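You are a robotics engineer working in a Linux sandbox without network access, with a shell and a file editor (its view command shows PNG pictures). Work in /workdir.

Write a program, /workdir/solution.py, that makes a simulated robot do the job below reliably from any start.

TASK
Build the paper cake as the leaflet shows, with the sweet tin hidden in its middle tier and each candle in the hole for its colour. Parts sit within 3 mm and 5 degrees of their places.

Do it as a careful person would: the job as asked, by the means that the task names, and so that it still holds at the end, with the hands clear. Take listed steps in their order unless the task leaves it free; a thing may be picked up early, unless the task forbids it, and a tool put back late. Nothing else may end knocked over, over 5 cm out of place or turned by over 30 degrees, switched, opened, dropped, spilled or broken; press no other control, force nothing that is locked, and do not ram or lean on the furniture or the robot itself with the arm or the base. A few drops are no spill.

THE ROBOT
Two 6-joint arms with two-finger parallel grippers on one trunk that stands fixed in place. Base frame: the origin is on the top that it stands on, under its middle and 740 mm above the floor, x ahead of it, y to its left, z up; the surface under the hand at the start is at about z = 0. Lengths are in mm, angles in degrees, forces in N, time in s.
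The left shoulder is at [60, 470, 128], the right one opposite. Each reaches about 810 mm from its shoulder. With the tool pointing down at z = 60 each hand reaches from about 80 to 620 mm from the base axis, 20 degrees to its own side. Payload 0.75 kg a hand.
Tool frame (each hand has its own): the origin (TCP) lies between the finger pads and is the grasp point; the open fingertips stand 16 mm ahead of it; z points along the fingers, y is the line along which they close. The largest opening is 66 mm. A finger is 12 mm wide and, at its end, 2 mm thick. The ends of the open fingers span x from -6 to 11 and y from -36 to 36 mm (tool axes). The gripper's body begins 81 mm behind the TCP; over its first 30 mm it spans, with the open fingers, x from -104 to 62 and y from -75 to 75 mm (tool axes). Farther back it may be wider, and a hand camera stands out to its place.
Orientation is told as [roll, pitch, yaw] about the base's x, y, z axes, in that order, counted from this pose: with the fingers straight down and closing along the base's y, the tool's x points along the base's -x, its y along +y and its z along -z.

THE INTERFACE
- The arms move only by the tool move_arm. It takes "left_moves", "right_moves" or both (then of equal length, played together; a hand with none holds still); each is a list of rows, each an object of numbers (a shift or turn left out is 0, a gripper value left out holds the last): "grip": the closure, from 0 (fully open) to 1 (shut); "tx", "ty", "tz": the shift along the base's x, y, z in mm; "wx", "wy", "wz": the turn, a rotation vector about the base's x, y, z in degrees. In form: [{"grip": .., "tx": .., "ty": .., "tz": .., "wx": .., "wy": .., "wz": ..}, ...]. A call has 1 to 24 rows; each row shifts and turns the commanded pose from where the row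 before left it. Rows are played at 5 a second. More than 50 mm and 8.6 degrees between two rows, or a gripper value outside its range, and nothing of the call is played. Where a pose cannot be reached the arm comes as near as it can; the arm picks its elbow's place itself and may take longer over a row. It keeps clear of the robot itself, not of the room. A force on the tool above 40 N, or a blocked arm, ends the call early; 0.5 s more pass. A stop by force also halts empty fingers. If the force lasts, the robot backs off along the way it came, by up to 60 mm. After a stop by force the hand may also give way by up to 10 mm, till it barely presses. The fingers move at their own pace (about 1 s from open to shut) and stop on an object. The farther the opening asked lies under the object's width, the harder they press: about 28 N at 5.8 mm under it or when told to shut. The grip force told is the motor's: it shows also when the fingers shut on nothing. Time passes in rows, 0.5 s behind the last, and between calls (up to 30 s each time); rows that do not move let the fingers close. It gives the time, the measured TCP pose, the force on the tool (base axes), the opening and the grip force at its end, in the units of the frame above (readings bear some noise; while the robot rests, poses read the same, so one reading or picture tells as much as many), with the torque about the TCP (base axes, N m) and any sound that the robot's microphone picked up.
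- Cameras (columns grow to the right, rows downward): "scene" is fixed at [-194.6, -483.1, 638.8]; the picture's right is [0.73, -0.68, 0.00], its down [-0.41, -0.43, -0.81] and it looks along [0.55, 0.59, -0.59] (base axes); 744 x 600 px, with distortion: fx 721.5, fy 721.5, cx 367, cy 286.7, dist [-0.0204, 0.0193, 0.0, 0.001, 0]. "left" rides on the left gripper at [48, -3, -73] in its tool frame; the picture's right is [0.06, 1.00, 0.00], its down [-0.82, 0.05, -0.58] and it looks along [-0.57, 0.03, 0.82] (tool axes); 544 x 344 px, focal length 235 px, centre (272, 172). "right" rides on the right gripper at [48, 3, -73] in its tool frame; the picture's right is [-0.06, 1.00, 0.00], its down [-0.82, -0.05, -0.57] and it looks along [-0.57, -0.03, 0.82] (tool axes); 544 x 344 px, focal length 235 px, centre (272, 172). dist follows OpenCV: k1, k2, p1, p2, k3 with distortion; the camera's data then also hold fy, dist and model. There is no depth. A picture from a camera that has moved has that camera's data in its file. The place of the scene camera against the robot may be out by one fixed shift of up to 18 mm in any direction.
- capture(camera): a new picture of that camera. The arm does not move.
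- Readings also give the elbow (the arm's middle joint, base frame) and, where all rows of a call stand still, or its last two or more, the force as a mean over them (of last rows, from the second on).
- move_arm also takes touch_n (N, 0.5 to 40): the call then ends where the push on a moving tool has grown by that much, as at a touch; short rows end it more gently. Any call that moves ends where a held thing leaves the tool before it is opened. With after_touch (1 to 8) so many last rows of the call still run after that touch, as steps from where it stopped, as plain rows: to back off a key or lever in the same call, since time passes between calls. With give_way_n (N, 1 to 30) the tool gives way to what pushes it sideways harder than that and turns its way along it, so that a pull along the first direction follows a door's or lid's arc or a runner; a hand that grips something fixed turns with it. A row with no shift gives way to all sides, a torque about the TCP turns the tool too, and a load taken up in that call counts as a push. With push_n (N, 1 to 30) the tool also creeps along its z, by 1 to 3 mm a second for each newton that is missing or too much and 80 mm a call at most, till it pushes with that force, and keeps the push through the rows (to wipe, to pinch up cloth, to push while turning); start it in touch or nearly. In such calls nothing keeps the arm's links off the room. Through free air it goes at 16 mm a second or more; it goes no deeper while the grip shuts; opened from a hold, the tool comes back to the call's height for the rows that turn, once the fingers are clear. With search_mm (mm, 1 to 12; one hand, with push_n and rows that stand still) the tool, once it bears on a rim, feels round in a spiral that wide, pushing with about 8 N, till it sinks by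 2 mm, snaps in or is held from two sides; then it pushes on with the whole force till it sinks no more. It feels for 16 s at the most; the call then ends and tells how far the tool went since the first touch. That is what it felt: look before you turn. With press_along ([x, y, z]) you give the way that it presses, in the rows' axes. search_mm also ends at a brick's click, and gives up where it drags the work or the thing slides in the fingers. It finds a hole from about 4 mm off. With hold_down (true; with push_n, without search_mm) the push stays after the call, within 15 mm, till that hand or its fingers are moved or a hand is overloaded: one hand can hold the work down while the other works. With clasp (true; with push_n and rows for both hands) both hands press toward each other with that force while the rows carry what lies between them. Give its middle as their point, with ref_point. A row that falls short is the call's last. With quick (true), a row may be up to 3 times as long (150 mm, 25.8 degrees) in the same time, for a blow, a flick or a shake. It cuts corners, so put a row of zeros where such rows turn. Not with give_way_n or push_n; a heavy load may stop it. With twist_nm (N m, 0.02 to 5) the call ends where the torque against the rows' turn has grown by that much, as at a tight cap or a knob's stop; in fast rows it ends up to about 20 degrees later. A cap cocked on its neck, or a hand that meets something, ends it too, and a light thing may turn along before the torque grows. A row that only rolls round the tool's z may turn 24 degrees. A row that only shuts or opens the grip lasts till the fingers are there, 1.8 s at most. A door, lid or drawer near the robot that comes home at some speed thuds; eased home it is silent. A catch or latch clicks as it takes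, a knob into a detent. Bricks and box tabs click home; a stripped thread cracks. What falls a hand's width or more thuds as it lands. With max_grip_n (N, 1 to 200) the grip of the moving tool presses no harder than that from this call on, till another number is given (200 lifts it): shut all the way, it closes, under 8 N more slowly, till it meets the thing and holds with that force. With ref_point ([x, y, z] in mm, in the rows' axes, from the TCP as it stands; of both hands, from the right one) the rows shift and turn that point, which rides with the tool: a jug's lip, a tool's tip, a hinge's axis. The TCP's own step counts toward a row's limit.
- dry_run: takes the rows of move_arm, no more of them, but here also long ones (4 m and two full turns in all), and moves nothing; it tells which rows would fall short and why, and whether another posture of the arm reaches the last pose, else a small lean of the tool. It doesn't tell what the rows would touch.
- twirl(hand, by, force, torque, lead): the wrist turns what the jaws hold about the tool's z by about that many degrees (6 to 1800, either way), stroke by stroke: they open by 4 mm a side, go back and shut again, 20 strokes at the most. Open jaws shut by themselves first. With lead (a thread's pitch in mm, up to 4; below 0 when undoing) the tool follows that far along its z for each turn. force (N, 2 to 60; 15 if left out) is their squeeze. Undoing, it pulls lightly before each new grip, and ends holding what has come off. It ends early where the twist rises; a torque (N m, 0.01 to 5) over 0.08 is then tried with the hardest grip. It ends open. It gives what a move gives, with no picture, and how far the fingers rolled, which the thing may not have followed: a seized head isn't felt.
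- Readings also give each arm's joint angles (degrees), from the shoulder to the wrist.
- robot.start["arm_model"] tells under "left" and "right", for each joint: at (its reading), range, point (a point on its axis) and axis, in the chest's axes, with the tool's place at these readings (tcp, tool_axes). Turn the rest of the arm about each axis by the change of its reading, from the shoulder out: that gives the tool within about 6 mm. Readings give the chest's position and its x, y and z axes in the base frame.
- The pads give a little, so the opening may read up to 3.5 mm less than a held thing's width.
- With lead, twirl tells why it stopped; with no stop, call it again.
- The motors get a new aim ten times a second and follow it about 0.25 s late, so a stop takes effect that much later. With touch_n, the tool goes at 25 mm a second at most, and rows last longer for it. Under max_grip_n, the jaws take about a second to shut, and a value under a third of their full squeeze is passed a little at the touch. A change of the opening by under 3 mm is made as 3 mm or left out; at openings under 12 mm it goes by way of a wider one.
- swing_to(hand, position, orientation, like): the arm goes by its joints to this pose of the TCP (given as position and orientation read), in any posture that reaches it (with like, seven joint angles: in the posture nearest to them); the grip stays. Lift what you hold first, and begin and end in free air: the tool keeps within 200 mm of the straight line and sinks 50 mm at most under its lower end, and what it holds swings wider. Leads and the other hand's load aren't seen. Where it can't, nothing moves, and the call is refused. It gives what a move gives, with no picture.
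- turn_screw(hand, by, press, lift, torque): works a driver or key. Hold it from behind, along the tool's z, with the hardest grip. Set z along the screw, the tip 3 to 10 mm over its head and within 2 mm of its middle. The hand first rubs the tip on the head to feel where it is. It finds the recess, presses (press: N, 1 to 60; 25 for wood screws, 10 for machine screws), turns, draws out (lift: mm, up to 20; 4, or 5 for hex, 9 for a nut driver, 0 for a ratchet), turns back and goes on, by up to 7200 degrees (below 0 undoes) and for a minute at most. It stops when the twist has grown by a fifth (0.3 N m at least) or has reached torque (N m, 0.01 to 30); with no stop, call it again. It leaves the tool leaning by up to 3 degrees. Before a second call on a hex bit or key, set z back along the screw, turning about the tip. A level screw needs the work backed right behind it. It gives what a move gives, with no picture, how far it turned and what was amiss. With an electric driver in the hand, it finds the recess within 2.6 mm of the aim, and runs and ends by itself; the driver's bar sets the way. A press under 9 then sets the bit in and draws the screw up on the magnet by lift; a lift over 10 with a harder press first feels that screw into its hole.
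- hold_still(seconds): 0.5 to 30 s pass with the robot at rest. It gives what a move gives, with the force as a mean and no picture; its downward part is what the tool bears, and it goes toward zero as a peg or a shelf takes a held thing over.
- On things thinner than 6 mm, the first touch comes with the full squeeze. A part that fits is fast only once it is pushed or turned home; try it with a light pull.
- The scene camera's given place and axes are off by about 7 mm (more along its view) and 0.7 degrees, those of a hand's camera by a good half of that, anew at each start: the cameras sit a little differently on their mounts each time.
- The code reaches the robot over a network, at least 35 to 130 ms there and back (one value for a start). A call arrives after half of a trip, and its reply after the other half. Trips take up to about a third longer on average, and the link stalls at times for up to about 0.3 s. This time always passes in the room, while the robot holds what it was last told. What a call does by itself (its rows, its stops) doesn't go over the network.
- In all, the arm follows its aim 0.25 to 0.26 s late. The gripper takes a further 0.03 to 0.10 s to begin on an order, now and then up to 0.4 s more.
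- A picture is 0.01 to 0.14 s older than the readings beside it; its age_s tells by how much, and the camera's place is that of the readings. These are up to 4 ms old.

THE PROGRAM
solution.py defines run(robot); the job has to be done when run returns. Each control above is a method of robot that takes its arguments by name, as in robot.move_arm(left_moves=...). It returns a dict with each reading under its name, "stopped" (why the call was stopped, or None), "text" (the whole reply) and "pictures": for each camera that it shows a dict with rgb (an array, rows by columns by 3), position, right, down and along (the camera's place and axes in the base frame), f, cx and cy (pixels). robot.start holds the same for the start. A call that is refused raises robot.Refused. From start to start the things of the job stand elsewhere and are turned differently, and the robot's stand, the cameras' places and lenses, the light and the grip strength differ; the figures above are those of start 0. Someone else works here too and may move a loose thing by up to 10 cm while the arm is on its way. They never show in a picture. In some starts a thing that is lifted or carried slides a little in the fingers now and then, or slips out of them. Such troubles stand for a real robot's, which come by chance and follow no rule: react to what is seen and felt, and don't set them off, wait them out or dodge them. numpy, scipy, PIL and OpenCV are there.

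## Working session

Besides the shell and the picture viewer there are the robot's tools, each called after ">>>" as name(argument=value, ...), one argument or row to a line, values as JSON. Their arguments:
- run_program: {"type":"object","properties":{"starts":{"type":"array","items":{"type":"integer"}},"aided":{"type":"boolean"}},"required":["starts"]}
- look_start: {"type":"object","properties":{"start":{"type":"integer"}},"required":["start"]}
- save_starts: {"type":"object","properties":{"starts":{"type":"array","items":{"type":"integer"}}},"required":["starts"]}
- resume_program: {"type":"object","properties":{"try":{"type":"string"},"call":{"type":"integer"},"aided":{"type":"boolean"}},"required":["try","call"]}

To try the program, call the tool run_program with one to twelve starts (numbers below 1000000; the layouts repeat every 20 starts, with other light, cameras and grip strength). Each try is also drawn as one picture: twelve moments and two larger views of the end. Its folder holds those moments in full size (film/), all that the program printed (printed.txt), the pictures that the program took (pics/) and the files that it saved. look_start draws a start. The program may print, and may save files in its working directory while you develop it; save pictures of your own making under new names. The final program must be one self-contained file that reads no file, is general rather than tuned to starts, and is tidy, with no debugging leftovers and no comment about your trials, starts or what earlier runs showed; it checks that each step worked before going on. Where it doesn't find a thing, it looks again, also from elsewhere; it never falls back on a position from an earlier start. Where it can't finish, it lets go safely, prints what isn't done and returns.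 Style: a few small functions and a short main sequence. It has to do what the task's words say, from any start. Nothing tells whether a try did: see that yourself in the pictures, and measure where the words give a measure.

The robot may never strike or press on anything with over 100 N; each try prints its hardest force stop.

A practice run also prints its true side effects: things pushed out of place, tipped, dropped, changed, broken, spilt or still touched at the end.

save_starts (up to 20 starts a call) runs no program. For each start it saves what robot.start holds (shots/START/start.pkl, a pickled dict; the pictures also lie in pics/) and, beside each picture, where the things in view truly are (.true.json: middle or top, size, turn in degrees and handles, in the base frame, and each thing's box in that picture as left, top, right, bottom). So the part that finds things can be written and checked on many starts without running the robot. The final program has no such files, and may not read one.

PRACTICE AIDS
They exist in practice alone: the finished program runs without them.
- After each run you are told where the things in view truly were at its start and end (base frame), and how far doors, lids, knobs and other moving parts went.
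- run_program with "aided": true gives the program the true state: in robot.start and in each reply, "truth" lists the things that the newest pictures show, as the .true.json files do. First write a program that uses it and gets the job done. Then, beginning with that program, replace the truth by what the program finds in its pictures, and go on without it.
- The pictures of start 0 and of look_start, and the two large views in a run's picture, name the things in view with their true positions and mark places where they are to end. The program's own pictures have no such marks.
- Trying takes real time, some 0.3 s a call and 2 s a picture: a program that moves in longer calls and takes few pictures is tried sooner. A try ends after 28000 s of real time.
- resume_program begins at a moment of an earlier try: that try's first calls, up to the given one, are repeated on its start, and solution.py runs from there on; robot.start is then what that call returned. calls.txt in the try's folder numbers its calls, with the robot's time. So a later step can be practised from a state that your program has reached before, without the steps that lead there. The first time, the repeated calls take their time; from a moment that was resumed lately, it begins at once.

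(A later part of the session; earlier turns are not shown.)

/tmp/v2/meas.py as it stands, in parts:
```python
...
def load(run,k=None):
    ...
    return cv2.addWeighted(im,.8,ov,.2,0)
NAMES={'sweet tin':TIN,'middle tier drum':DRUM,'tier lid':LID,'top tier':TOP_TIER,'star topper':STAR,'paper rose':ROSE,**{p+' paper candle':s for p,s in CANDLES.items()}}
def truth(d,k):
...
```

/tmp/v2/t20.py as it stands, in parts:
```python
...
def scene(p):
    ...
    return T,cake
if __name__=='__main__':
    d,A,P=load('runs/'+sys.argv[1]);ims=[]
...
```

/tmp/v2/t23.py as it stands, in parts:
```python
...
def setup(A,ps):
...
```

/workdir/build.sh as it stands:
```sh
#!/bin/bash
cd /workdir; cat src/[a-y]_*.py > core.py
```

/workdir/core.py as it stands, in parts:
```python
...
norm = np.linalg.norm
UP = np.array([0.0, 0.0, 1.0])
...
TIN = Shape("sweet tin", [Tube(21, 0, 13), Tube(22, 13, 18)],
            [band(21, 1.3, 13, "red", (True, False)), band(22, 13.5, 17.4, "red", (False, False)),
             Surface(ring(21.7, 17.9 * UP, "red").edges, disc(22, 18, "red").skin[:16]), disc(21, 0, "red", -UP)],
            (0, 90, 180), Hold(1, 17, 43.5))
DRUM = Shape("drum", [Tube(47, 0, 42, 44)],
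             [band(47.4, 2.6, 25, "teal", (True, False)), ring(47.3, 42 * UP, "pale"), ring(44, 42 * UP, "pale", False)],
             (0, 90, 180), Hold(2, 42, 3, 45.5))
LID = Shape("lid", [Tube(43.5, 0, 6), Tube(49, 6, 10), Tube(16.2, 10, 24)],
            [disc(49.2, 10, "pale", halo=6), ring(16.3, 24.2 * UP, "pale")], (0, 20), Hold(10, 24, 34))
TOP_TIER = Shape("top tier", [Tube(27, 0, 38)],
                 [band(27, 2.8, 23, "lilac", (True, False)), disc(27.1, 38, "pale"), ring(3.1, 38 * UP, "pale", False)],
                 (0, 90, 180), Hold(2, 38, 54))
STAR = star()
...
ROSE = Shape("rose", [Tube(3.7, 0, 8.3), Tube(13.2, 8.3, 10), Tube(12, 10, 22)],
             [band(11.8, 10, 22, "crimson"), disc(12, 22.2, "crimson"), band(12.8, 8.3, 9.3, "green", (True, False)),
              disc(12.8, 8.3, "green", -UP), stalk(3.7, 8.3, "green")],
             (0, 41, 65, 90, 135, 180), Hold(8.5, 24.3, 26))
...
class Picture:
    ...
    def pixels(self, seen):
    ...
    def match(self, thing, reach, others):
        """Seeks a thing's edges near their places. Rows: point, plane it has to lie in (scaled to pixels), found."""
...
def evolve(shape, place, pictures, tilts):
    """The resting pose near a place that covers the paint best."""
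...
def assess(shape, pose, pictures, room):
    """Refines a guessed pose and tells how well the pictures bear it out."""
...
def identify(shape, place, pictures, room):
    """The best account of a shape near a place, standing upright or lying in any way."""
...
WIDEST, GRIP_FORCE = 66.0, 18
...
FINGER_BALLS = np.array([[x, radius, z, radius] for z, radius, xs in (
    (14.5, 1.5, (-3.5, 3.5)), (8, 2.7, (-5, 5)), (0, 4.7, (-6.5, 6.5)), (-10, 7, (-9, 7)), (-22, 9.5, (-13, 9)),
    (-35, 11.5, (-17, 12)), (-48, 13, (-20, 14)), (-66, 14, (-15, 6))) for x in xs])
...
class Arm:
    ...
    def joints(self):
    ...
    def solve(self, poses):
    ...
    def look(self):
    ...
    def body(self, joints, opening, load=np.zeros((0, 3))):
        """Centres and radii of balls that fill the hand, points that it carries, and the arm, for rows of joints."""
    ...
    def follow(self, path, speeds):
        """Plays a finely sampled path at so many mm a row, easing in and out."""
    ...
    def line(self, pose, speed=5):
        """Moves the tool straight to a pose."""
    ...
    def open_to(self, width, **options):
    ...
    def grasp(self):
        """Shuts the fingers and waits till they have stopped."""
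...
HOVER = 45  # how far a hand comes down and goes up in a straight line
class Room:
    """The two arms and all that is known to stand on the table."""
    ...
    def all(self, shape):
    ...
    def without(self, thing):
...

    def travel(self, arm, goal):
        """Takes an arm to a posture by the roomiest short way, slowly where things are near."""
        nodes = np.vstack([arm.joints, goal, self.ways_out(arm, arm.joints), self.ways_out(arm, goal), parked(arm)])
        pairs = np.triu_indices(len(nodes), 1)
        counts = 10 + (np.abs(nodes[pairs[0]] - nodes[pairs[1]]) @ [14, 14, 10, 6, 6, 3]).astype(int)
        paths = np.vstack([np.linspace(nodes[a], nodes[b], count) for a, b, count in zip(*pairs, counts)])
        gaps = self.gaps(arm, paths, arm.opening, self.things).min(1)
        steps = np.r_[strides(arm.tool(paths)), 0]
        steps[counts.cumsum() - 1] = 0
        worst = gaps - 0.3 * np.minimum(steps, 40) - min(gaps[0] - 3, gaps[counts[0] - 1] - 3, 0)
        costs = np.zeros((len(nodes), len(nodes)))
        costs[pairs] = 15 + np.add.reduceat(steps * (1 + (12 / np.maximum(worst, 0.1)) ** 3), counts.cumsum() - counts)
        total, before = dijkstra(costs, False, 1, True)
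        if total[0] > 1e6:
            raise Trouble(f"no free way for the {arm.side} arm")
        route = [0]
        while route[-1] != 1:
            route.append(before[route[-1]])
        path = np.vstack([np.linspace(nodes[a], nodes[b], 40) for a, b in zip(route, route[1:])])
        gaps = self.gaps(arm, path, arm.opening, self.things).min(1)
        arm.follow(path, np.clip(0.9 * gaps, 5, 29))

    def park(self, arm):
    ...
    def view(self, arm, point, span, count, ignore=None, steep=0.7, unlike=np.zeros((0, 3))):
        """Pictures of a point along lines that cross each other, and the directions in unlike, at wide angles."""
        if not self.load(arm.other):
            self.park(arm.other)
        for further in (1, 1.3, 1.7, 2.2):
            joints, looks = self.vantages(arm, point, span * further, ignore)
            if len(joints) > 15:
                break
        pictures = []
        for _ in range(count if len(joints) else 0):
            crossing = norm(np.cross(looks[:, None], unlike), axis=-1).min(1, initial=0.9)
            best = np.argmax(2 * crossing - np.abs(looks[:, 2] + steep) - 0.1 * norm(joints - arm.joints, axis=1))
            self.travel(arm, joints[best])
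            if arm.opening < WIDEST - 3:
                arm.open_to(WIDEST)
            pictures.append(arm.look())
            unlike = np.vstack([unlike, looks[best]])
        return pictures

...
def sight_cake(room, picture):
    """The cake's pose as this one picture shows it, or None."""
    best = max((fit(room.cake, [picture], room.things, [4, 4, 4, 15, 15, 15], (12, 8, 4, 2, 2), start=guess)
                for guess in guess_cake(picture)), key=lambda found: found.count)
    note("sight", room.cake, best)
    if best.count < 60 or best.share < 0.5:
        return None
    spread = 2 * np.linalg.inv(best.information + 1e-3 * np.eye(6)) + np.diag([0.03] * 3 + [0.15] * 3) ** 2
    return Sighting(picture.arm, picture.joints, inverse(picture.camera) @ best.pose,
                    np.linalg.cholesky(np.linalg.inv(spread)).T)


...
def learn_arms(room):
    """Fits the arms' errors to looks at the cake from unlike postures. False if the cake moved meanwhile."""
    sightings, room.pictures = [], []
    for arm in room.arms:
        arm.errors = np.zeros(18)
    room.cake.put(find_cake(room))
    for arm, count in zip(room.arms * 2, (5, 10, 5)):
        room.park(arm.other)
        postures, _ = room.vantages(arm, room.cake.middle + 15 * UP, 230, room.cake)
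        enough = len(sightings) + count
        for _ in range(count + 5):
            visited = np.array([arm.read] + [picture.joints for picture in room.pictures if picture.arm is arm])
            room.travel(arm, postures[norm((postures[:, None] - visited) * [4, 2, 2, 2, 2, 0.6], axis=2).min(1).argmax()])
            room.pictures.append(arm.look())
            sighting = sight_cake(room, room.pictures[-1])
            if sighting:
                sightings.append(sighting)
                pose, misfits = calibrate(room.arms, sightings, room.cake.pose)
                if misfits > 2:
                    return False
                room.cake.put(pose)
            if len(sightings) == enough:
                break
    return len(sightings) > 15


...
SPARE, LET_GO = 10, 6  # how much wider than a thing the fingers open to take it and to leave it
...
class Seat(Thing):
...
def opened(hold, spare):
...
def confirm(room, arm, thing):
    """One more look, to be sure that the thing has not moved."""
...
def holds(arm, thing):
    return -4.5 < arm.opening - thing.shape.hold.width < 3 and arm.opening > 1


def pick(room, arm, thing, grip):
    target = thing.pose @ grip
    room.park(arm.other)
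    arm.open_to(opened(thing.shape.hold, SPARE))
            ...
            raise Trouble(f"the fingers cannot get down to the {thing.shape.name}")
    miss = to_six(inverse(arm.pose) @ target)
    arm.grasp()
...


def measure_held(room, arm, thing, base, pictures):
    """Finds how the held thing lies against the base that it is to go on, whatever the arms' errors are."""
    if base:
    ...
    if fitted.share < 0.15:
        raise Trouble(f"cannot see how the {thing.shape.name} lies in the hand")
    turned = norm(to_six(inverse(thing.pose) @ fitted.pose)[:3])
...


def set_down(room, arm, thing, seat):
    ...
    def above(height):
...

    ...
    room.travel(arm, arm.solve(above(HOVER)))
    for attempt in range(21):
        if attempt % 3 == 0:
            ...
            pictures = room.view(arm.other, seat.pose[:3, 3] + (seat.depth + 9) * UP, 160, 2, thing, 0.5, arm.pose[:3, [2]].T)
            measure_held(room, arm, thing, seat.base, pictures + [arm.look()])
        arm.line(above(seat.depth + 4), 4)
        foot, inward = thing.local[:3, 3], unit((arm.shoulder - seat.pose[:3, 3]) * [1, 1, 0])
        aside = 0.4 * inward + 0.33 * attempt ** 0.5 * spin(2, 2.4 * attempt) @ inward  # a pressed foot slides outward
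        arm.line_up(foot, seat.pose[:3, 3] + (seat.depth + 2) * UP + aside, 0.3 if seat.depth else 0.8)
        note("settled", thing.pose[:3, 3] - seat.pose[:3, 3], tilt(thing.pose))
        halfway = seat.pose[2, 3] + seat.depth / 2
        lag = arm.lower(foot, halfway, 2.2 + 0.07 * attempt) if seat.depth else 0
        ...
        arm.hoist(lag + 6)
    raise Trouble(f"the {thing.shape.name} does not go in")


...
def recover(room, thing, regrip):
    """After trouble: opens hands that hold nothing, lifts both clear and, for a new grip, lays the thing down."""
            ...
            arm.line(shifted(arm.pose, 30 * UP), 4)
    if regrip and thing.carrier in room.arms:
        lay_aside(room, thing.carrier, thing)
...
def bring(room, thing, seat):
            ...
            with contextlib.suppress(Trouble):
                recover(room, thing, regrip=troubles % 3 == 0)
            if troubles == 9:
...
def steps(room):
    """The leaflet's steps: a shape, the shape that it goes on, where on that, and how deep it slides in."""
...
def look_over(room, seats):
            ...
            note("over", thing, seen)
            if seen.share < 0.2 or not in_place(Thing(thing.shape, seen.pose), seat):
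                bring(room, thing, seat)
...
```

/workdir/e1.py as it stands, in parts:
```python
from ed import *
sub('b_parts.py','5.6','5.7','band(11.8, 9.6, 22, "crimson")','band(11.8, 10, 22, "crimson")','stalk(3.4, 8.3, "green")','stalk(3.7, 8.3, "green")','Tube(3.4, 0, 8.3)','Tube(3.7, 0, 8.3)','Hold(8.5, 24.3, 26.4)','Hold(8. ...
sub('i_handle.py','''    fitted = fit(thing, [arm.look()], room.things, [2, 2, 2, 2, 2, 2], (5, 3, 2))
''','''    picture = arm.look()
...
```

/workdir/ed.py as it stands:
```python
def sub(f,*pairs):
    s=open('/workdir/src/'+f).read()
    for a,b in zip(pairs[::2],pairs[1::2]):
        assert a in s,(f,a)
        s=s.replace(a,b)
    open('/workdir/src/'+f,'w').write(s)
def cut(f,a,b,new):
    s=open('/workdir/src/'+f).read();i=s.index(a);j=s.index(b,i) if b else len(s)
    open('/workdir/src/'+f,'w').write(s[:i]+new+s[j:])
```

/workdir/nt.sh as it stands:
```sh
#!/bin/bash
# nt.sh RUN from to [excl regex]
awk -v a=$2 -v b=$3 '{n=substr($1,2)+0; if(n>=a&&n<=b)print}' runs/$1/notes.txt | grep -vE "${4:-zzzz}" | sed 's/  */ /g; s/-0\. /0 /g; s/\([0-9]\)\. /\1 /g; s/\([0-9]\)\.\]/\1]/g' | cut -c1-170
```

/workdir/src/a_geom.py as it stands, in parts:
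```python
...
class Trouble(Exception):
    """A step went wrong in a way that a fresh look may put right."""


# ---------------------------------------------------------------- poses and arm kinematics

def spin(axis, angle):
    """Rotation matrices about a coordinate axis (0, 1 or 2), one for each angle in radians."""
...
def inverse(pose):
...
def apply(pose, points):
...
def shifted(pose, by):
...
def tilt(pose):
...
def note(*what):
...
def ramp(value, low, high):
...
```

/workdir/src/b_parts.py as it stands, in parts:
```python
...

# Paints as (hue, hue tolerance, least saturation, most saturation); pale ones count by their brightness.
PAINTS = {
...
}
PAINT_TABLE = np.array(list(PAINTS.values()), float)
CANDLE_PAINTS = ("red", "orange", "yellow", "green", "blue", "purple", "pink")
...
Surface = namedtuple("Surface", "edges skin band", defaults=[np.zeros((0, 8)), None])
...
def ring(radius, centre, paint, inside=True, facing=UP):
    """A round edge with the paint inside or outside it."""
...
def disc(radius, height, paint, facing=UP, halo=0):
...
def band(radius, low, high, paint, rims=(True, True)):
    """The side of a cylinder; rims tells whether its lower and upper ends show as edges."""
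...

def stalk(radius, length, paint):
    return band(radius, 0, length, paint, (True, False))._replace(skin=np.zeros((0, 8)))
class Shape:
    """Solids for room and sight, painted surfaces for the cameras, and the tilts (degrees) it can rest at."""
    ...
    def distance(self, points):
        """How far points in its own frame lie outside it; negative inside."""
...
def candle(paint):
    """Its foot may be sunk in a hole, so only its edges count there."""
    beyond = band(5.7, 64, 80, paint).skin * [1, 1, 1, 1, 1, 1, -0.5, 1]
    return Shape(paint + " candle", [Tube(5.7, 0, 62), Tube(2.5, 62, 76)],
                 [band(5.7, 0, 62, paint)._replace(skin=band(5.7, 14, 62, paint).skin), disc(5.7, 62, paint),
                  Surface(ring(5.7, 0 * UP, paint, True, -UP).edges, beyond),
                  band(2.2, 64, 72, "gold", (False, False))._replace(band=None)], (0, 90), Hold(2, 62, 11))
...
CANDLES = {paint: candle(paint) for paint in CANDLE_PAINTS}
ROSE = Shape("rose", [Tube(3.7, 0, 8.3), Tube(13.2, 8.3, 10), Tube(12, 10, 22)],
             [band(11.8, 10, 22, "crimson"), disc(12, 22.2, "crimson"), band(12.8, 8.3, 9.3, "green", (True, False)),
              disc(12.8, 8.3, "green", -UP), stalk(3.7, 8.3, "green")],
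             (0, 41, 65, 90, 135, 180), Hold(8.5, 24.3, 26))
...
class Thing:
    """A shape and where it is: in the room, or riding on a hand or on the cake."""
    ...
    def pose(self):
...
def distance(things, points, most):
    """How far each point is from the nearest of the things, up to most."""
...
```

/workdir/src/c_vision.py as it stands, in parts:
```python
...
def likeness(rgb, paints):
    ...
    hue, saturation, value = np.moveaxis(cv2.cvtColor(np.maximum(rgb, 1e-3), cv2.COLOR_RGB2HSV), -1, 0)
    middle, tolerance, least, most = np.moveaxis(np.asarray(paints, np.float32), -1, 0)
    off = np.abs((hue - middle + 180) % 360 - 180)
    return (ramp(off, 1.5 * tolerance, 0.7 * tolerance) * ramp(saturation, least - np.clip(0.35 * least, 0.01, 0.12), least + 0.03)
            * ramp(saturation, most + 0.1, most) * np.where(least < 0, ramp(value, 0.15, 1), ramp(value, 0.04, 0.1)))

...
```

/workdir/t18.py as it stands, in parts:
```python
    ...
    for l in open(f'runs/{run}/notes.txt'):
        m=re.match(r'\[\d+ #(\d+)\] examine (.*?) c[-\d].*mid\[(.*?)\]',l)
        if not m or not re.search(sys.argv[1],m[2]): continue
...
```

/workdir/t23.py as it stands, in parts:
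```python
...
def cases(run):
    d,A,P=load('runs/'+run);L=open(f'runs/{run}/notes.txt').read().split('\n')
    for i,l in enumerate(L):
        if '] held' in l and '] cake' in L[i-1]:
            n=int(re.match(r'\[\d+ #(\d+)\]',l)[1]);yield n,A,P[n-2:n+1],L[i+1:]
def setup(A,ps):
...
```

```bash
cd /workdir && cat t20.py | head -12; cat > t31.py <<'E'
from meas import *
from t20 import scene
import re,time
def cases(run,name='rose'):
    d,A,P=load('runs/'+run);L=open(f'runs/{run}/notes.txt').read().split('\n')
    for i,l in enumerate(L):
        if '] examine '+name in l:
            n=int(re.match(r'\[\d+ #(\d+)\]',l)[1]);ps=P[n-2:n+1];T,cake=scene(ps[-1])
            mid=np.array(re.findall(r'-?\d+\.?\d*',l.split('mid')[1])[:3],float)
            th=min([t for t in T if t.shape is ROSE],key=lambda t:norm(t.middle-mid))
            tr=[t for p in ps for t in p.e['truth'] or [] if t['name']=='paper rose']
            if not tr: continue
            tr=min(tr,key=lambda t:norm(np.subtract(t['centre'],mid)))
            if norm(np.subtract(tr['centre'],mid))<25: yield n,ps,T,th,tr
if __name__=='__main__':
    import pickle
    tot=0;E=[];t0=time.time()
    for run in sys.argv[1:]:
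        for n,ps,T,th,tr in cases(run):
            others=[t for t in T if t is not th]
            for k in range(2):
                f=identify(ROSE,th.middle,ps,others)
                e=(abs(tilt(f.pose)-tr['tilt']),norm(apply(f.pose,12.1*UP)-tr['centre']));E.append(e+(f.share,f.covered))
                if e[0]>9 or e[1]>3.5: print(run,n,f"true t{tr['tilt']} z{tr['centre'][2]} found t{tilt(f.pose):.0f} off{e[1]:.1f} s{f.share:.2f} c{f.covered:.2f}")
    E=np.array(E);print(len(E),'pct 50/90',np.percentile(E,[10,50,90],axis=0),time.time()-t0)
E
export OMP_NUM_THREADS=1 OPENBLAS_NUM_THREADS=1; python3 t31.py $(ls runs | grep -E '^02[012]_')
```

```text
from meas import *
def show(p,things,scale=1.5,reach=2):
    im=cv2.resize((255*np.clip(p.rgb[...,::-1],0,1)**.8).astype(np.uint8),None,fx=scale,fy=scale,interpolation=cv2.INTER_CUBIC)
    for t in things:
        if len(t.shape.edges) and (t.shape is CAKE or t.carrier):
            rows=p.match(t,reach,things);ok=(rows[:,7]>0)&(np.abs((rows[:,:3]*rows[:,3:6]).sum(1)-rows[:,6])<.9)
            for (x,y),g in zip((p.pixels(apply(inverse(p.camera),rows[:,:3]))+.5)*scale,ok): im[int(y)-1:int(y)+1,int(x)-1:int(x)+1]=(0,255,0) if g else (255,0,255)
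    return im[::-1,::-1].copy()
def scene(p):
    T=things_at(p);cake=[t for t in T if t.shape is CAKE][0]
    for t,(n,_,c) in zip(T,p.e['things']):
        if c=='cake': t.put(t.pose,cake)
020_start4 208 true t0 z12.0 found t5 off5.0 s0.56 c0.76
020_start4 208 true t0 z12.0 found t4 off5.0 s0.56 c0.70
020_start4 215 true t0 z17.0 found t1 off5.4 s0.55 c0.74
020_start4 215 true t0 z17.0 found t3 off5.3 s0.56 c0.75
020_start4 218 true t0 z12.0 found t4 off4.4 s0.55 c0.79
020_start4 218 true t0 z12.0 found t3 off4.5 s0.52 c0.79
020_start4 225 true t0 z17.0 found t5 off4.8 s0.52 c0.56
020_start4 225 true t0 z17.0 found t5 off4.7 s0.55 c0.54
020_start4 235 true t0 z17.0 found t3 off4.1 s0.52 c0.74
020_start4 235 true t0 z17.0 found t4 off4.2 s0.55 c0.71
021_start0 223 true t180 z20.0 found t178 off4.7 s0.53 c0.98
021_start0 223 true t180 z20.0 found t178 off4.8 s0.54 c1.00
021_start0 230 true t90 z14.0 found t88 off5.1 s0.46 c0.78
021_start0 230 true t90 z14.0 found t88 off5.0 s0.46 c0.79
021_start0 237 true t0 z17.0 found t4 off6.8 s0.49 c0.66
021_start0 237 true t0 z17.0 found t4 off6.9 s0.50 c0.65
021_start0 240 true t63 z21.0 found t62 off4.4 s0.47 c0.67
021_start0 240 true t63 z21.0 found t62 off4.2 s0.47 c0.64
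021_start0 247 true t0 z12.0 found t1 off5.4 s0.60 c0.66
021_start0 247 true t0 z12.0 found t1 off5.3 s0.59 c0.66
021_start0 254 true t0 z17.0 found t3 off7.2 s0.52 c0.70
021_start0 254 true t0 z17.0 found t3 off7.1 s0.52 c0.65
021_start0 257 true t0 z12.0 found t7 off4.3 s0.49 c0.80
021_start0 257 true t0 z12.0 found t8 off4.4 s0.52 c0.78
021_start0 264 true t0 z17.0 found t4 off6.0 s0.63 c0.74
021_start0 264 true t0 z17.0 found t4 off6.2 s0.64 c0.73
021_start1 196 true t0 z23.0 found t3 off6.1 s0.52 c0.75
021_start1 196 true t0 z23.0 found t4 off6.4 s0.51 c0.79
021_start1 199 true t0 z23.0 found t3 off6.7 s0.61 c0.65
021_start1 199 true t0 z23.0 found t3 off6.8 s0.60 c0.65
021_start1 206 true t0 z17.0 found t4 off7.9 s0.59 c0.75
021_start1 206 true t0 z17.0 found t4 off7.8 s0.57 c0.74
021_start1 209 true t0 z12.0 found t1 off4.7 s0.59 c0.79
021_start1 209 true t0 z12.0 found t0 off4.6 s0.56 c0.80
021_start2 219 true t40 z11.0 found t10 off4.2 s0.39 c0.55
021_start2 222 true t40 z11.0 found t7 off4.1 s0.30 c0.55
021_start2 222 true t40 z11.0 found t5 off3.8 s0.34 c0.57
021_start3 194 true t90 z13.0 found t89 off4.9 s0.50 c0.68
021_start3 194 true t90 z13.0 found t89 off4.8 s0.53 c0.68
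021_start3 201 true t0 z17.0 found t4 off4.6 s0.57 c0.64
021_start3 201 true t0 z17.0 found t4 off4.6 s0.53 c0.60
021_start3 211 true t0 z12.0 found t5 off3.8 s0.55 c0.59
021_start3 211 true t0 z12.0 found t3 off3.8 s0.53 c0.54
021_start3 226 true t0 z17.0 found t4 off3.6 s0.54 c0.61
021_start3 226 true t0 z17.0 found t3 off3.6 s0.53 c0.64
021_start3 229 true t0 z12.0 found t1 off3.5 s0.52 c0.82
021_start3 229 true t0 z12.0 found t1 off3.5 s0.51 c0.78
021_start3 236 true t0 z17.0 found t3 off4.6 s0.60 c0.78
021_start3 236 true t0 z17.0 found t3 off4.6 s0.60 c0.79
021_start3 249 true t0 z17.0 found t3 off4.3 s0.56 c0.72
021_start3 249 true t0 z17.0 found t2 off4.3 s0.57 c0.73
022_start10 253 true t0 z17.0 found t4 off4.2 s0.59 c0.77
022_start10 253 true t0 z17.0 found t4 off4.2 s0.60 c0.80
022_start5 183 true t0 z23.0 found t3 off5.7 s0.61 c0.83
022_start5 183 true t0 z23.0 found t3 off5.7 s0.61 c0.84
022_start5 197 true t180 z12.0 found t178 off5.4 s0.64 c0.98
022_start5 197 true t180 z12.0 found t178 off5.4 s0.65 c0.97
022_start5 204 true t90 z13.0 found t89 off5.3 s0.56 c0.86
022_start5 204 true t90 z13.0 found t89 off5.2 s0.55 c0.84
022_start5 211 true t90 z13.0 found t90 off5.2 s0.55 c0.63
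022_start5 211 true t90 z13.0 found t91 off5.1 s0.53 c0.62
022_start5 218 true t90 z14.0 found t90 off5.7 s0.54 c0.68
022_start5 218 true t90 z14.0 found t89 off5.7 s0.50 c0.69
022_start5 225 true t0 z17.0 found t5 off4.6 s0.63 c0.82
022_start5 225 true t0 z17.0 found t4 off4.7 s0.60 c0.80
022_start5 228 true t0 z20.0 found t2 off4.8 s0.56 c0.75
022_start5 228 true t0 z20.0 found t1 off4.7 s0.53 c0.74
022_start5 235 true t0 z12.0 found t1 off5.5 s0.60 c0.76
022_start5 235 true t0 z12.0 found t4 off5.4 s0.62 c0.76
022_start5 242 true t0 z17.0 found t4 off6.0 s0.56 c0.60
022_start5 242 true t0 z17.0 found t3 off6.0 s0.49 c0.63
022_start5 255 true t0 z12.0 found t6 off5.7 s0.54 c0.80
022_start5 255 true t0 z12.0 found t6 off5.7 s0.60 c0.80
022_start5 262 true t0 z17.0 found t4 off5.4 s0.58 c0.70
022_start5 262 true t0 z17.0 found t4 off5.4 s0.58 c0.71
022_start6 203 true t90 z13.0 found t89 off6.0 s0.58 c0.76
022_start6 203 true t90 z13.0 found t89 off6.0 s0.59 c0.77
022_start6 206 true t90 z13.0 found t91 off5.9 s0.54 c0.65
022_start6 206 true t90 z13.0 found t91 off6.0 s0.56 c0.64
022_start6 213 true t0 z17.0 found t2 off5.0 s0.48 c0.54
022_start6 213 true t0 z17.0 found t2 off5.1 s0.50 c0.53
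022_start6 239 true t40 z19.0 found t39 off10.9 s0.32 c0.52
022_start6 239 true t40 z19.0 found t35 off11.1 s0.34 c0.43
022_start6 252 true t0 z17.0 found t3 off5.9 s0.46 c0.57
022_start6 252 true t0 z17.0 found t3 off6.0 s0.51 c0.57
022_start6 255 true t0 z12.0 found t3 off6.2 s0.57 c0.83
022_start6 255 true t0 z12.0 found t3 off6.2 s0.57 c0.86
022_start6 262 true t0 z17.0 found t1 off5.5 s0.56 c0.70
022_start6 262 true t0 z17.0 found t2 off5.4 s0.56 c0.72
022_start7 195 true t180 z20.0 found t178 off3.8 s0.53 c1.04
022_start7 195 true t180 z20.0 found t178 off3.9 s0.53 c1.05
022_start7 252 true t0 z17.0 found t3 off3.9 s0.56 c0.51
022_start7 252 true t0 z17.0 found t3 off4.0 s0.56 c0.52
022_start9 267 true t39 z11.0 found t36 off3.8 s0.51 c0.67
022_start9 267 true t39 z11.0 found t36 off3.8 s0.51 c0.64
022_start9 286 true t40 z11.0 found t36 off4.6 s0.51 c0.64
022_start9 286 true t40 z11.0 found t45 off3.8 s0.33 c0.71
180 pct 50/90 [[0.91 1.8  0.46 0.58]
 [3.05 3.83 0.54 0.72]
 [5.52 5.99 0.6  0.84]] 31.318633317947388
```

```bash
cd /workdir && cat > t32.py <<'E'
from t31 import *
def id2(shape,place,pictures,room):
    return max((assess(shape,evolve(shape,place,pictures,tilts),pictures,room) for tilts in [(t,) for t in shape.tilts]+[shape.tilts]),key=lambda f:f.score)
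C=[(run,)+c for run in sys.argv[1:] for c in cases(run) if c[-1]['tilt'] not in (0,90,180) or c[0]%5==0]
for name,fn in(('old',identify),('new',id2)):
    t0=time.time();out=[];E=[]
    for run,n,ps,T,th,tr in C:
        others=[t for t in T if t is not th];F=[fn(ROSE,th.middle,ps,others) for k in range(4)]
        E+=[abs(tilt(f.pose)-tr['tilt']) for f in F]
        if tr['tilt'] not in(0,90,180): out.append(f"{run[1:3]}s{run[9:]}#{n} t{tr['tilt']}: "+' '.join(f"{tilt(f.pose):.0f}({f.score:.2f})" for f in F))
    print(name,len(E),'bad',(np.array(E)>10).sum(),f'{(time.time()-t0)/len(E):.2f}s');print('\n'.join(out))
E
export OMP_NUM_THREADS=1 OPENBLAS_NUM_THREADS=1; python3 t32.py $(ls runs | grep -E '^02[012]_')
```

```text
old 104 bad 10 0.13s
21s0#240 t63: 62(0.30) 64(0.35) 63(0.32) 62(0.28)
21s2#191 t63: 62(0.30) 61(0.30) 63(0.29) 62(0.29)
21s2#219 t40: 31(0.19) 38(0.30) 38(0.28) 7(0.20)
21s2#222 t40: 40(0.26) 5(0.16) 5(0.18) 4(0.20)
22s10#190 t40: 38(0.42) 38(0.42) 39(0.40) 39(0.42)
22s6#239 t40: 10(0.14) 40(0.17) 37(0.16) 44(0.18)
22s7#235 t40: 38(0.35) 40(0.31) 40(0.33) 39(0.34)
22s8#198 t40: 34(0.33) 35(0.33) 35(0.36) 22(0.26)
22s9#267 t39: 36(0.34) 11(0.18) 7(0.19) 36(0.35)
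22s9#286 t40: 39(0.31) 38(0.34) 38(0.32) 40(0.31)
new 104 bad 5 0.48s
21s0#240 t63: 63(0.33) 62(0.34) 63(0.31) 63(0.33)
21s2#191 t63: 61(0.30) 60(0.31) 59(0.30) 60(0.32)
21s2#219 t40: 38(0.31) 38(0.32) 38(0.31) 38(0.31)
21s2#222 t40: 2(0.18) 8(0.19) 59(0.17) 9(0.18)
22s10#190 t40: 38(0.41) 37(0.38) 38(0.40) 38(0.39)
22s6#239 t40: 32(0.18) 37(0.17) 39(0.19) 34(0.15)
22s7#235 t40: 38(0.35) 38(0.35) 43(0.34) 40(0.33)
22s8#198 t40: 36(0.37) 36(0.35) 37(0.36) 36(0.35)
22s9#267 t39: 36(0.34) 35(0.37) 36(0.35) 36(0.36)
22s9#286 t40: 39(0.31) 40(0.32) 1(0.24) 41(0.32)
```

```bash
cd /workdir && cat > t33.py <<'E'
from t31 import *
def id2(shape,place,pictures,room):
    return [assess(shape,evolve(shape,place,pictures,tilts),pictures,room) for tilts in [(0,),(41,),(41,),(41,)]]
rows=[]
for run,nn in(('021_start2',222),('022_start6',239),('022_start9',286)):
    for n,ps,T,th,tr in cases(run):
        if n!=nn: continue
        others=[t for t in T if t is not th];F=id2(ROSE,th.middle,ps,others);print([f"{tilt(f.pose):.0f} s{f.share:.2f} c{f.covered:.2f}" for f in F],tr)
        f=max(F[1:],key=lambda f:f.score);t=Thing(ROSE,f.pose);ims=[]
        for p in ps:
            c=p.pixels(apply(inverse(p.camera),t.middle));s=3.6;M=np.array([[-s,0,110+s*c[0]],[0,-s,110+s*c[1]]])
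            im=cv2.warpAffine((255*np.clip(p.rgb[...,::-1],0,1)**.7).astype(np.uint8),M,(220,220),flags=cv2.INTER_CUBIC);im2=im.copy()
            r=p.match(t,2,others+[t]);ok=(r[:,7]>0)&(np.abs((r[:,:3]*r[:,3:6]).sum(1)-r[:,6])<.9)
            for (x,y),g in zip(p.pixels(apply(inverse(p.camera),r[:,:3]))@M[:,:2].T+M[:,2],ok): im2[int(y):int(y)+2,int(x):int(x)+2]=(0,255,0) if g else (255,255,255)
            ims+=[im,im2]
        rows.append(np.hstack(ims))
cv2.imwrite('v/m.png',np.vstack(rows))
E
export OMP_NUM_THREADS=1 OPENBLAS_NUM_THREADS=1; python3 t33.py
```

```text
['7 s0.26 c0.58', '30 s0.23 c0.63', '44 s0.25 c0.62', '42 s0.22 c0.62'] {'name': 'paper rose', 'centre': [249.0, -110.0, 11.0], 'size': [27.0, 27.0, 24.0], 'yaw': 81.0, 'tilt': 40, 'foot_top_z': [-9.0, 31.0]}
['8 s0.30 c0.41', '29 s0.34 c0.43', '32 s0.27 c0.48', '38 s0.28 c0.50'] {'name': 'paper rose', 'centre': [251.0, -175.0, 19.0], 'size': [27.0, 27.0, 24.0], 'yaw': -25.0, 'tilt': 40, 'foot_top_z': [-1.0, 39.0]}
['0 s0.38 c0.65', '39 s0.46 c0.70', '39 s0.46 c0.70', '36 s0.38 c0.68'] {'name': 'paper rose', 'centre': [140.0, 104.0, 11.0], 'size': [27.0, 27.0, 24.0], 'yaw': 102.0, 'tilt': 40, 'foot_top_z': [-9.0, 31.0]}
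```

View /workdir/v/m.png

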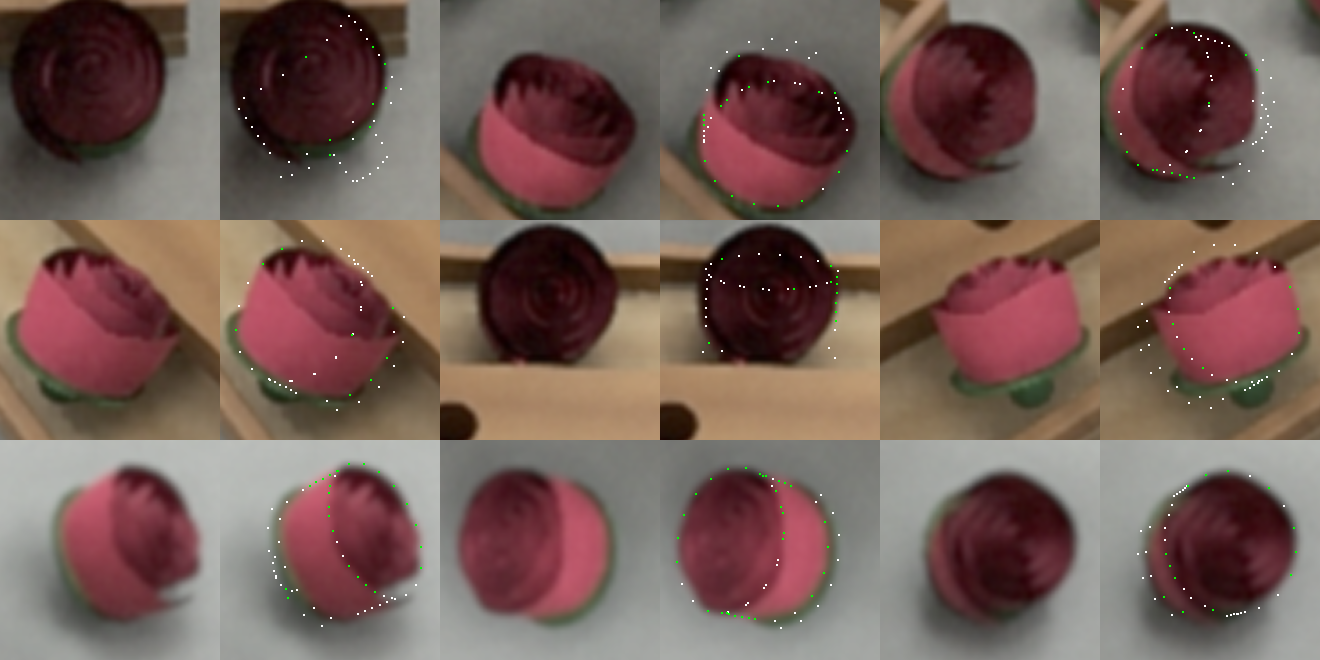

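```bash
cd /workdir && cp -r src old/src_ctx7 && python3 - <<'E'
from ed import *
cut('b_parts.py','# Paints as','PAINT_TABLE','''# Paints as (hue, hue tolerance, least saturation, most saturation, brightness from which it counts in full).
PAINTS = {
    "red": (2, 11, 0.56, 1, 0.1), "orange": (25, 8, 0.7, 1, 0.1), "yellow": (49, 9, 0.58, 1, 0.1),
    "green": (115, 32, 0.3, 1, 0.1), "blue": (224, 20, 0.36, 1, 0.1), "purple": (278, 20, 0.42, 1, 0.1),
    "pink": (340, 15, 0.28, 0.56, 0.1), "teal": (138, 42, 0.18, 0.45, 0.1), "lilac": (298, 40, 0.16, 0.36, 0.1),
    "gold": (39, 8, 0.74, 1, 0.1), "wood": (31, 13, 0.3, 0.75, 0.1), "pale": (0, 360, -1, 0.24, 1),
    "crimson": (353, 11, 0.55, 1, 0.1), "bright crimson": (353, 11, 0.55, 1, 0.6),
}
''')
sub('c_vision.py','middle, tolerance, least, most = np','middle, tolerance, least, most, bright = np','np.where(least < 0, ramp(value, 0.15, 1), ramp(value, 0.04, 0.1)))','ramp(value, 0.03 + 0.12 * bright, bright))')
sub('b_parts.py','''def stalk(''','''def weighed(surface, weight):
    """Only the skin of a surface, counting so much; below 0 it counts against its paint."""
    return Surface(np.zeros((0, 13)), surface.skin * [1, 1, 1, 1, 1, 1, weight, 1])


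def stalk(''','''    beyond = band(5.7, 64, 80, paint).skin * [1, 1, 1, 1, 1, 1, -0.5, 1]
''','','''Surface(ring(5.7, 0 * UP, paint, True, -UP).edges, beyond),''','''ring(5.7, 0 * UP, paint, True, -UP), weighed(band(5.7, 64, 80, paint), -0.5),''',
'''disc(12.8, 8.3, "green", -UP), stalk(3.7, 8.3, "green")],''','''disc(12.8, 8.3, "green", -UP), stalk(3.7, 8.3, "green"),
              weighed(band(11.8, 10, 22, "bright crimson"), WW), weighed(disc(12, 22.2, "bright crimson"), -WW)],''','ROSE = Shape(','import os;WW=float(os.environ.get("WW",.5))\nROSE = Shape(')
E
./build.sh; export OMP_NUM_THREADS=1 OPENBLAS_NUM_THREADS=1; for w in 0.5 1; do WW=$w python3 t32.py $(ls runs | grep -E '^02[012]_') > v/w$w.txt & done; wait; paste v/w0.5.txt v/w1.txt | sed 's/(0\./(/g' | cut -c1-120
```

```text
old 104 bad 0 0.18s	old 104 bad 0 0.19s
21s0#240 t63: 63(31) 63(32) 64(33) 64(35)	21s0#240 t63: 62(35) 63(33) 63(33) 63(36)
21s2#191 t63: 62(29) 62(29) 62(29) 63(28)	21s2#191 t63: 63(27) 63(28) 62(26) 62(28)
21s2#219 t40: 38(30) 39(29) 37(29) 37(30)	21s2#219 t40: 38(29) 38(29) 38(32) 38(28)
21s2#222 t40: 40(34) 40(34) 39(32) 40(31)	21s2#222 t40: 40(35) 40(37) 40(38) 40(34)
22s10#190 t40: 38(40) 40(42) 40(37) 37(39)	22s10#190 t40: 38(35) 39(38) 38(37) 39(36)
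22s6#239 t40: 35(26) 37(25) 36(22) 37(24)	22s6#239 t40: 37(26) 36(29) 37(29) 37(26)
22s7#235 t40: 42(32) 43(31) 41(33) 42(32)	22s7#235 t40: 40(31) 41(33) 39(33) 41(31)
22s8#198 t40: 34(35) 35(39) 34(36) 40(35)	22s8#198 t40: 34(36) 35(36) 35(42) 39(34)
22s9#267 t39: 36(37) 36(34) 36(36) 36(36)	22s9#267 t39: 36(34) 36(34) 36(35) 36(38)
22s9#286 t40: 39(32) 39(32) 40(33) 39(35)	22s9#286 t40: 39(33) 39(33) 39(36) 40(32)
new 104 bad 0 0.59s	new 104 bad 0 0.58s
21s0#240 t63: 60(33) 64(35) 63(34) 64(34)	21s0#240 t63: 64(35) 64(35) 65(35) 63(35)
21s2#191 t63: 64(31) 60(32) 61(32) 59(32)	21s2#191 t63: 68(28) 67(30) 65(31) 59(30)
21s2#219 t40: 38(31) 38(30) 38(31) 39(29)	21s2#219 t40: 39(30) 39(26) 38(30) 38(30)
21s2#222 t40: 40(33) 39(34) 41(31) 39(34)	21s2#222 t40: 39(36) 39(36) 40(35) 40(36)
22s10#190 t40: 38(40) 38(41) 38(40) 39(41)	22s10#190 t40: 38(39) 38(38) 38(39) 38(40)
22s6#239 t40: 35(25) 37(25) 36(24) 37(25)	22s6#239 t40: 35(29) 47(26) 37(29) 35(30)
22s7#235 t40: 41(33) 43(33) 43(32) 40(33)	22s7#235 t40: 42(33) 43(33) 40(33) 41(32)
22s8#198 t40: 35(40) 34(37) 36(38) 35(37)	22s8#198 t40: 34(37) 35(40) 36(39) 35(38)
22s9#267 t39: 36(36) 35(37) 37(36) 35(37)	22s9#267 t39: 36(35) 36(36) 36(36) 36(37)
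22s9#286 t40: 40(35) 40(33) 40(34) 40(35)	22s9#286 t40: 39(33) 39(34) 40(35) 39(34)
```

```bash
cd /workdir && python3 - <<'E'
from ed import *
sub('b_parts.py','import os;WW=float(os.environ.get("WW",.5))\n','','WW)','0.7)')
import glob,re,numpy as np
for f in sorted(glob.glob('runs/02[012]_*/notes.txt')):
    first=False;out=[]
    for l in open(f):
        if '] gripped' in l: first=True
        if '] held' in l:
            d=np.array(re.findall(r'-?\d+\.?\d*',l.split(' d[')[1])[:6],float)
            if abs(d[1])>6 or np.linalg.norm(d[3:])>3.5: out.append(f"{l.split()[3]}{'*' if first else ''}:{d[1]:.0f}d,{np.linalg.norm(d[3:]):.0f}mm")
            first=False
    print(f[5:16],' '.join(out))
E
grep -il "slid\|slip" runs/02*/printed.txt runs/02*/calls.txt | head
```

```text
020_start0/ 
020_start4/ 
021_start0/ drum*:-0d,4mm purple:10d,10mm rose*:-6d,2mm
021_start1/ drum*:1d,4mm rose:1d,4mm rose:2d,12mm
021_start2/ rose*:-5d,4mm
021_start3/ orange*:-0d,4mm rose*:3d,5mm rose:-2d,4mm
022_start10 drum*:1d,4mm star*:0d,6mm purple*:-1d,5mm rose:-6d,1mm
022_start5/ drum*:0d,6mm
022_start6/ blue:-6d,2mm
022_start7/ drum*:1d,5mm rose*:5d,7mm
022_start8/ drum*:1d,6mm orange:-6d,1mm rose*:-8d,1mm
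022_start9/ drum*:0d,4mm rose:-8d,2mm rose:-0d,4mm rose:-6d,2mm
```

```bash
cd /workdir && ./build.sh && cat > t34.py <<'E'
from t23 import *
for run in sys.argv[1:]:
    out=[];last=None
    for n,A,ps,L in cases(run):
        room,arm,th,base=setup(A,ps);room.floor=30
        if th.shape in(TIN,DRUM,LID,TOP_TIER,STAR): continue
        depth=8.3 if th.shape is ROSE else 15
        j=arm.solve(shifted(arm.pose,-(depth+16)*UP))[None];c,r=arm.body(j,opened(th.shape.hold,LET_GO))
        o=room.without(th);g=distance(o,c[0],80)-r;gs=distance(room.all(STAR),c[0],80)-r
        s=f"{th.shape.name[:2]}:{g[r<15].min():.0f}/{g[r>=15].min():.0f}"+(f"/S{gs.min():.0f}" if gs.min()<15 else '')
        key=th.pose[:2,3].round(-1)
        if last is None or np.abs(key-last).max()>15 or gs.min()<5: out.append(s)
        last=key
    print(run[1:3],run[9:],' '.join(out))
E
export OMP_NUM_THREADS=1 OPENBLAS_NUM_THREADS=1; python3 t34.py $(ls runs | grep -E '^02[12]_')
```

```text
21 0 re:11/38 or:7/38 ye:9/27 gr:1/38 bl:6/38 pu:9/38 pi:8/38 ro:1/38 ro:3/26 ro:1/22 ro:2/21
21 1 re:13/38 or:13/38 ye:3/31 gr:3/16 bl:10/38 pu:7/38/S14 pi:10/38 ro:1/38 ro:3/16 ro:1/33
21 2 re:7/38 or:7/38/S13 ye:4/33 gr:3/38 bl:7/38 pu:9/38/S14 pi:10/38/S15 ro:2/32 ro:0/10 ro:1/38 ro:2/20
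21 3 re:7/38 or:8/38/S13 ye:7/38 gr:4/33 bl:10/38 pu:11/38 pi:6/38 ro:1/26 ro:3/36 ro:2/33 ro:4/33
22 10 re:9/21 or:7/38 ye:5/26 gr:8/28 bl:9/38 pu:9/38 pi:8/17 ro:0/24 ro:3/26 ro:1/38 ro:1/29
22 5 re:-0/15/S11 or:10/38 ye:5/38 gr:6/38 bl:8/38 pu:8/38 pi:8/38 ro:4/6 ro:4/33 ro:1/21 ro:2/38
22 6 re:7/38 or:4/38 ye:10/31 gr:4/35 bl:5/38 pu:5/38 pi:12/28 ro:6/38 ro:3/11 ro:-1/38 ro:2/18
22 7 re:10/38 or:9/38/S14 ye:10/38 gr:8/38 bl:8/21 pu:10/38 pi:9/38 ro:3/26 ro:3/20 ro:2/38 ro:2/25
22 8 re:8/38 or:1/18/S13 ye:10/38 gr:8/38 bl:10/38 pu:7/35 pi:5/38 ro:3/38 ro:2/38 ro:2/21 ro:2/38
22 9 re:11/38/S13 or:3/18/S7 ye:8/38 gr:9/20 bl:12/38 pu:9/18 pi:10/38/S13 ro:2/17 ro:4/16 ro:3/-8/S-5 ro:3/27 ro:1/19
```

```bash
cd /workdir && ./nt.sh 022_start5 135 175 "miss|lower|down" | cut -c1-120; ./nt.sh 022_start8 425 460 "miss|lower|down" | cut -c1-120;  ./nt.sh 022_start5 560 600 "miss|lower" | cut -c1-120
```

```text
[135 #41] examine sweet tin c0.54 s0.82 t0.9 mid[381.8 293.8 17 ] moved[ 0.2 0 0.5]
[135 #41] in place? sweet tin [-311.2 80.3 -60 ] 0.9 0.0
[135 #41] plan sweet tin left lean2 z22 to[319 -21 68] t0 [ 3.8 1 -9999 0.4 0.2 1.2]
[139 #42] confirm sweet tin s0.74 n28 d[ 0.5 -1.6 0 -0.4 -0.3 1 ] tip[-0.16 -0.23 0.96]
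[146 #42] gripped sweet tin 42.9 [0.2 0.3 -0.2 -0.3 -0.4 -0.2] 
[151 #43] TROUBLE no free way for the right arm
[152 #43] plan sweet tin left lean2 z21 to[319 -21 68] t0 [ 2.2 1 -9999 0 0.2 0 ]
[162 #46] cake cake base s0.79 n557 d[ 0 0 0 -0.1 -0.1 0 ] tip[-0.09 -0.09 -0.01]
[162 #46] held sweet tin s0.59 n85 d[ 0.9 -1 0 -0.2 0 -0.5] tip[-0.42 -0.47 0.51] #44:[ 0.2 0.5 -1.2] #45:[ 0 0 0.1] #46
[164 #46] settled [0.3 0.1 2.1] 0.2
[167 #46] home sweet tin [0.2 -0.5 -1.5] 0.2 attempt 0
[430 #92] settled [-0.3 0.2 21.2] 0.5
[435 #92] home star [0.2 -0.2 1.3] 0.6 attempt 2
[439 #92] TROUBLE no free way for the left arm
[449 #95] examine star c0.29 s0.37 t0.8 mid[343.6 48 162.9] moved[-0.4 -0.9 -0.7]
[449 #95] in place? star [-0.5 -1.1 0.6] 0.9 0.9
[459 #98] examine red candle c0.73 s0.74 t0.7 mid[ 448.3 -190.3 45.9] moved[-0.7 -0.1 -0.1]
[459 #98] in place? red candle [178.5 -197.4 -37.3] 0.7 0.0
[459 #98] plan red candle right lean-21 z43 to[285 20 45] t0 [ 2.5 1 -9999 0.2 0.3 0.1]
[567 #122] examine yellow candle c0.45 s0.72 t0.8 mid[ 317.6 -192.9 46.2] moved[-0.3 -0.5 0.3]
[567 #122] in place? yellow candle [214.7 -60.8 -37.3] 0.8 0.0
[567 #122] plan yellow candle left lean42 z39 to[366 25 46] t0 [ 2.7 1 -9999 0.3 0.3 0.1]
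[571 #123] confirm yellow candle s0.74 n40 d[-0.6 -0.7 0 -1 2.1 0.5] tip[-0.51 1.65 0.51]
[572 #123] down [-0.3 -1.1 -2 ]
[573 #123] down [0.3 -0.2 -1.2]
[574 #123] down [0.3 -0.4 1.6]
[575 #123] down [-0.6 0.5 -3.1]
[576 #123] down [0.2 0 4.1]
[576 #123] TROUBLE the fingers cannot get down to the yellow candle
[585 #126] examine yellow candle c0.54 s0.77 t0.6 mid[ 317.6 -193 46 ] moved[ 0 -0.1 -0.2]
[585 #126] in place? yellow candle [214.8 -60.8 -37.5] 0.7 0.0
[585 #126] plan yellow candle left lean41 z38 to[366 25 46] t0 [ 2.7 1 -9999 0.3 0.3 0.1]
[589 #127] confirm yellow candle s0.78 n43 d[-0.1 -0.7 0 -1.4 2.4 1.1] tip[-0.96 2.4 1.13]
[590 #127] down [0 0.7 -5.7]
[591 #127] down [-0.2 -2.2 4.8]
[591 #127] TROUBLE the fingers cannot get down to the yellow candle
```

```bash
cd /workdir && python3 - <<'E'
from ed import *
sub('a_geom.py','''    """A step went wrong in a way that a fresh look may put right."""
''','''    """A step went wrong in a way that a fresh look may put right."""


class BadGrip(Trouble):
    """A step went wrong in a way that a fresh grip may put right."""
''')
sub('e_room.py','''    def travel(self, arm, goal):
        """Takes an arm to a posture by the roomiest short way, slowly where things are near."""
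''','''    def route(self, arm, goal):
        """The roomiest short way of an arm to a posture, or None."""
''','''            raise Trouble(f"no free way for the {arm.side} arm")
        route = [0]''','''            return None
        route = [0]''','''        path = np.vstack([np.linspace(nodes[a], nodes[b], 40) for a, b in zip(route, route[1:])])
        gaps = self.gaps(arm, path, arm.opening, self.things).min(1)
        arm.follow(path, np.clip(0.9 * gaps, 5, 29))
''','''        return np.vstack([np.linspace(nodes[a], nodes[b], 40) for a, b in zip(route, route[1:])])

    def travel(self, arm, *goals):
        """Takes an arm to the first of the postures that it has a free way to, slowly where things are near."""
        for which, goal in enumerate(goals):
            path = self.route(arm, goal)
            if path is not None:
                arm.follow(path, np.clip(0.9 * self.gaps(arm, path, arm.opening, self.things).min(1), 5, 29))
                return which
        raise Trouble(f"no free way for the {arm.side} arm")

    def visit(self, arm, postures, merits):
        """Takes an arm to the best posture, or to a lesser one if the way is barred. Returns its index."""
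        ranked = np.argsort(-merits)[::1 + len(merits) // 16]
        return ranked[self.travel(arm, *postures[ranked])]
''','''            best = np.argmax(2 * crossing - np.abs(looks[:, 2] + steep) - 0.1 * norm(joints - arm.joints, axis=1))
            self.travel(arm, joints[best])
''','''            best = self.visit(arm, joints, 2 * crossing - np.abs(looks[:, 2] + steep) - 0.1 * norm(joints - arm.joints, axis=1))
''')
sub('f_calib.py','room.travel(arm, postures[norm((postures[:, None] - visited) * [4, 2, 2, 2, 2, 0.6], axis=2).min(1).argmax()])','room.visit(arm, postures, norm((postures[:, None] - visited) * [4, 2, 2, 2, 2, 0.6], axis=2).min(1))')
sub('i_handle.py','arm.opening > 1\n','arm.opening > 0.4\n')
cut('i_handle.py','def pick(','    miss = to_six','''def come_down(arm, target):
    """Sinks onto a pose in ever shorter steps. False if something holds the hand up."""
    lag = 0
    for height in (30, 18, 8, 2, 0, 0):
        if arm.pose[2, 3] > target[2, 3] + height + 1.5:
            arm.line(shifted(target, height * UP))
            note("down", arm.pose[:3, 3] - target[:3, 3] - height * UP)
            behind = arm.pose[2, 3] - target[2, 3] - height
            lag = lag + behind if behind > 1.5 and height < 30 else 0
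            if lag > 8:
                return False
    return True


def pick(room, arm, thing, grip):
    target = thing.pose @ grip
    room.park(arm.other)
    arm.open_to(opened(thing.shape.hold, SPARE))
    room.travel(arm, arm.solve(shifted(target, HOVER * UP)))
    confirm(room, arm, thing)
    if not come_down(arm, target):
        raise Trouble(f"the fingers cannot get down to the {thing.shape.name}")
''')
sub('i_handle.py','raise Trouble(f"cannot see how','raise BadGrip(f"cannot see how','raise Trouble(f"the {thing.shape.name} does not go in")','raise BadGrip(f"the {thing.shape.name} does not go in")',
'for attempt in range(21):','for attempt in range(15):',
'''            measure_held(room, arm, thing, seat.base, pictures + [arm.look()])
        arm.line(above(seat.depth + 4), 4)
''','''            measure_held(room, arm, thing, seat.base, pictures + [arm.look()])
            gaps = room.gaps(arm, arm.solve(above(0))[None], WIDEST, room.without(thing), alone=True)
            if gaps[0, 2 * len(FINGER_BALLS):].min() < 2:
                raise Trouble(f"the hand has no room to set the {thing.shape.name} down")
        clear = seat.depth + 2 + 7 * norm(arm.pose[:2, 2])  # a leaning hand dips when the arm turns back
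        arm.line(above(clear + 2), 4)
''','seat.pose[:3, 3] + (seat.depth + 2) * UP + aside','seat.pose[:3, 3] + clear * UP + aside',
'recover(room, thing, regrip=troubles % 3 == 0)','recover(room, thing, regrip=isinstance(trouble, BadGrip) or troubles % 3 == 0)',
'if regrip and thing.carrier in room.arms:','if regrip and thing.carrier in room.arms and thing.shape is not STAR:  # a star cannot stand on its own')
sub('y_main.py','seen.share < 0.2','seen.share < 0.4')
E
./build.sh; cat > exp4.py <<'E'
import sys;sys.path.insert(0,'/workdir')
from core import *
def run(robot):
    room=Room(robot)
    for a in room.arms:
        for k in range(2):
            a.open_to(13);a.grasp();r=robot.hold_still(seconds=.5);print(a.opening,r[a.side+'_opening'],r[a.side+'_grip_force'])
E
printf 'import sys; sys.path.insert(0,"/workdir")\nfrom exp4 import run\n' > solution.py
```

```text
(no output)
```

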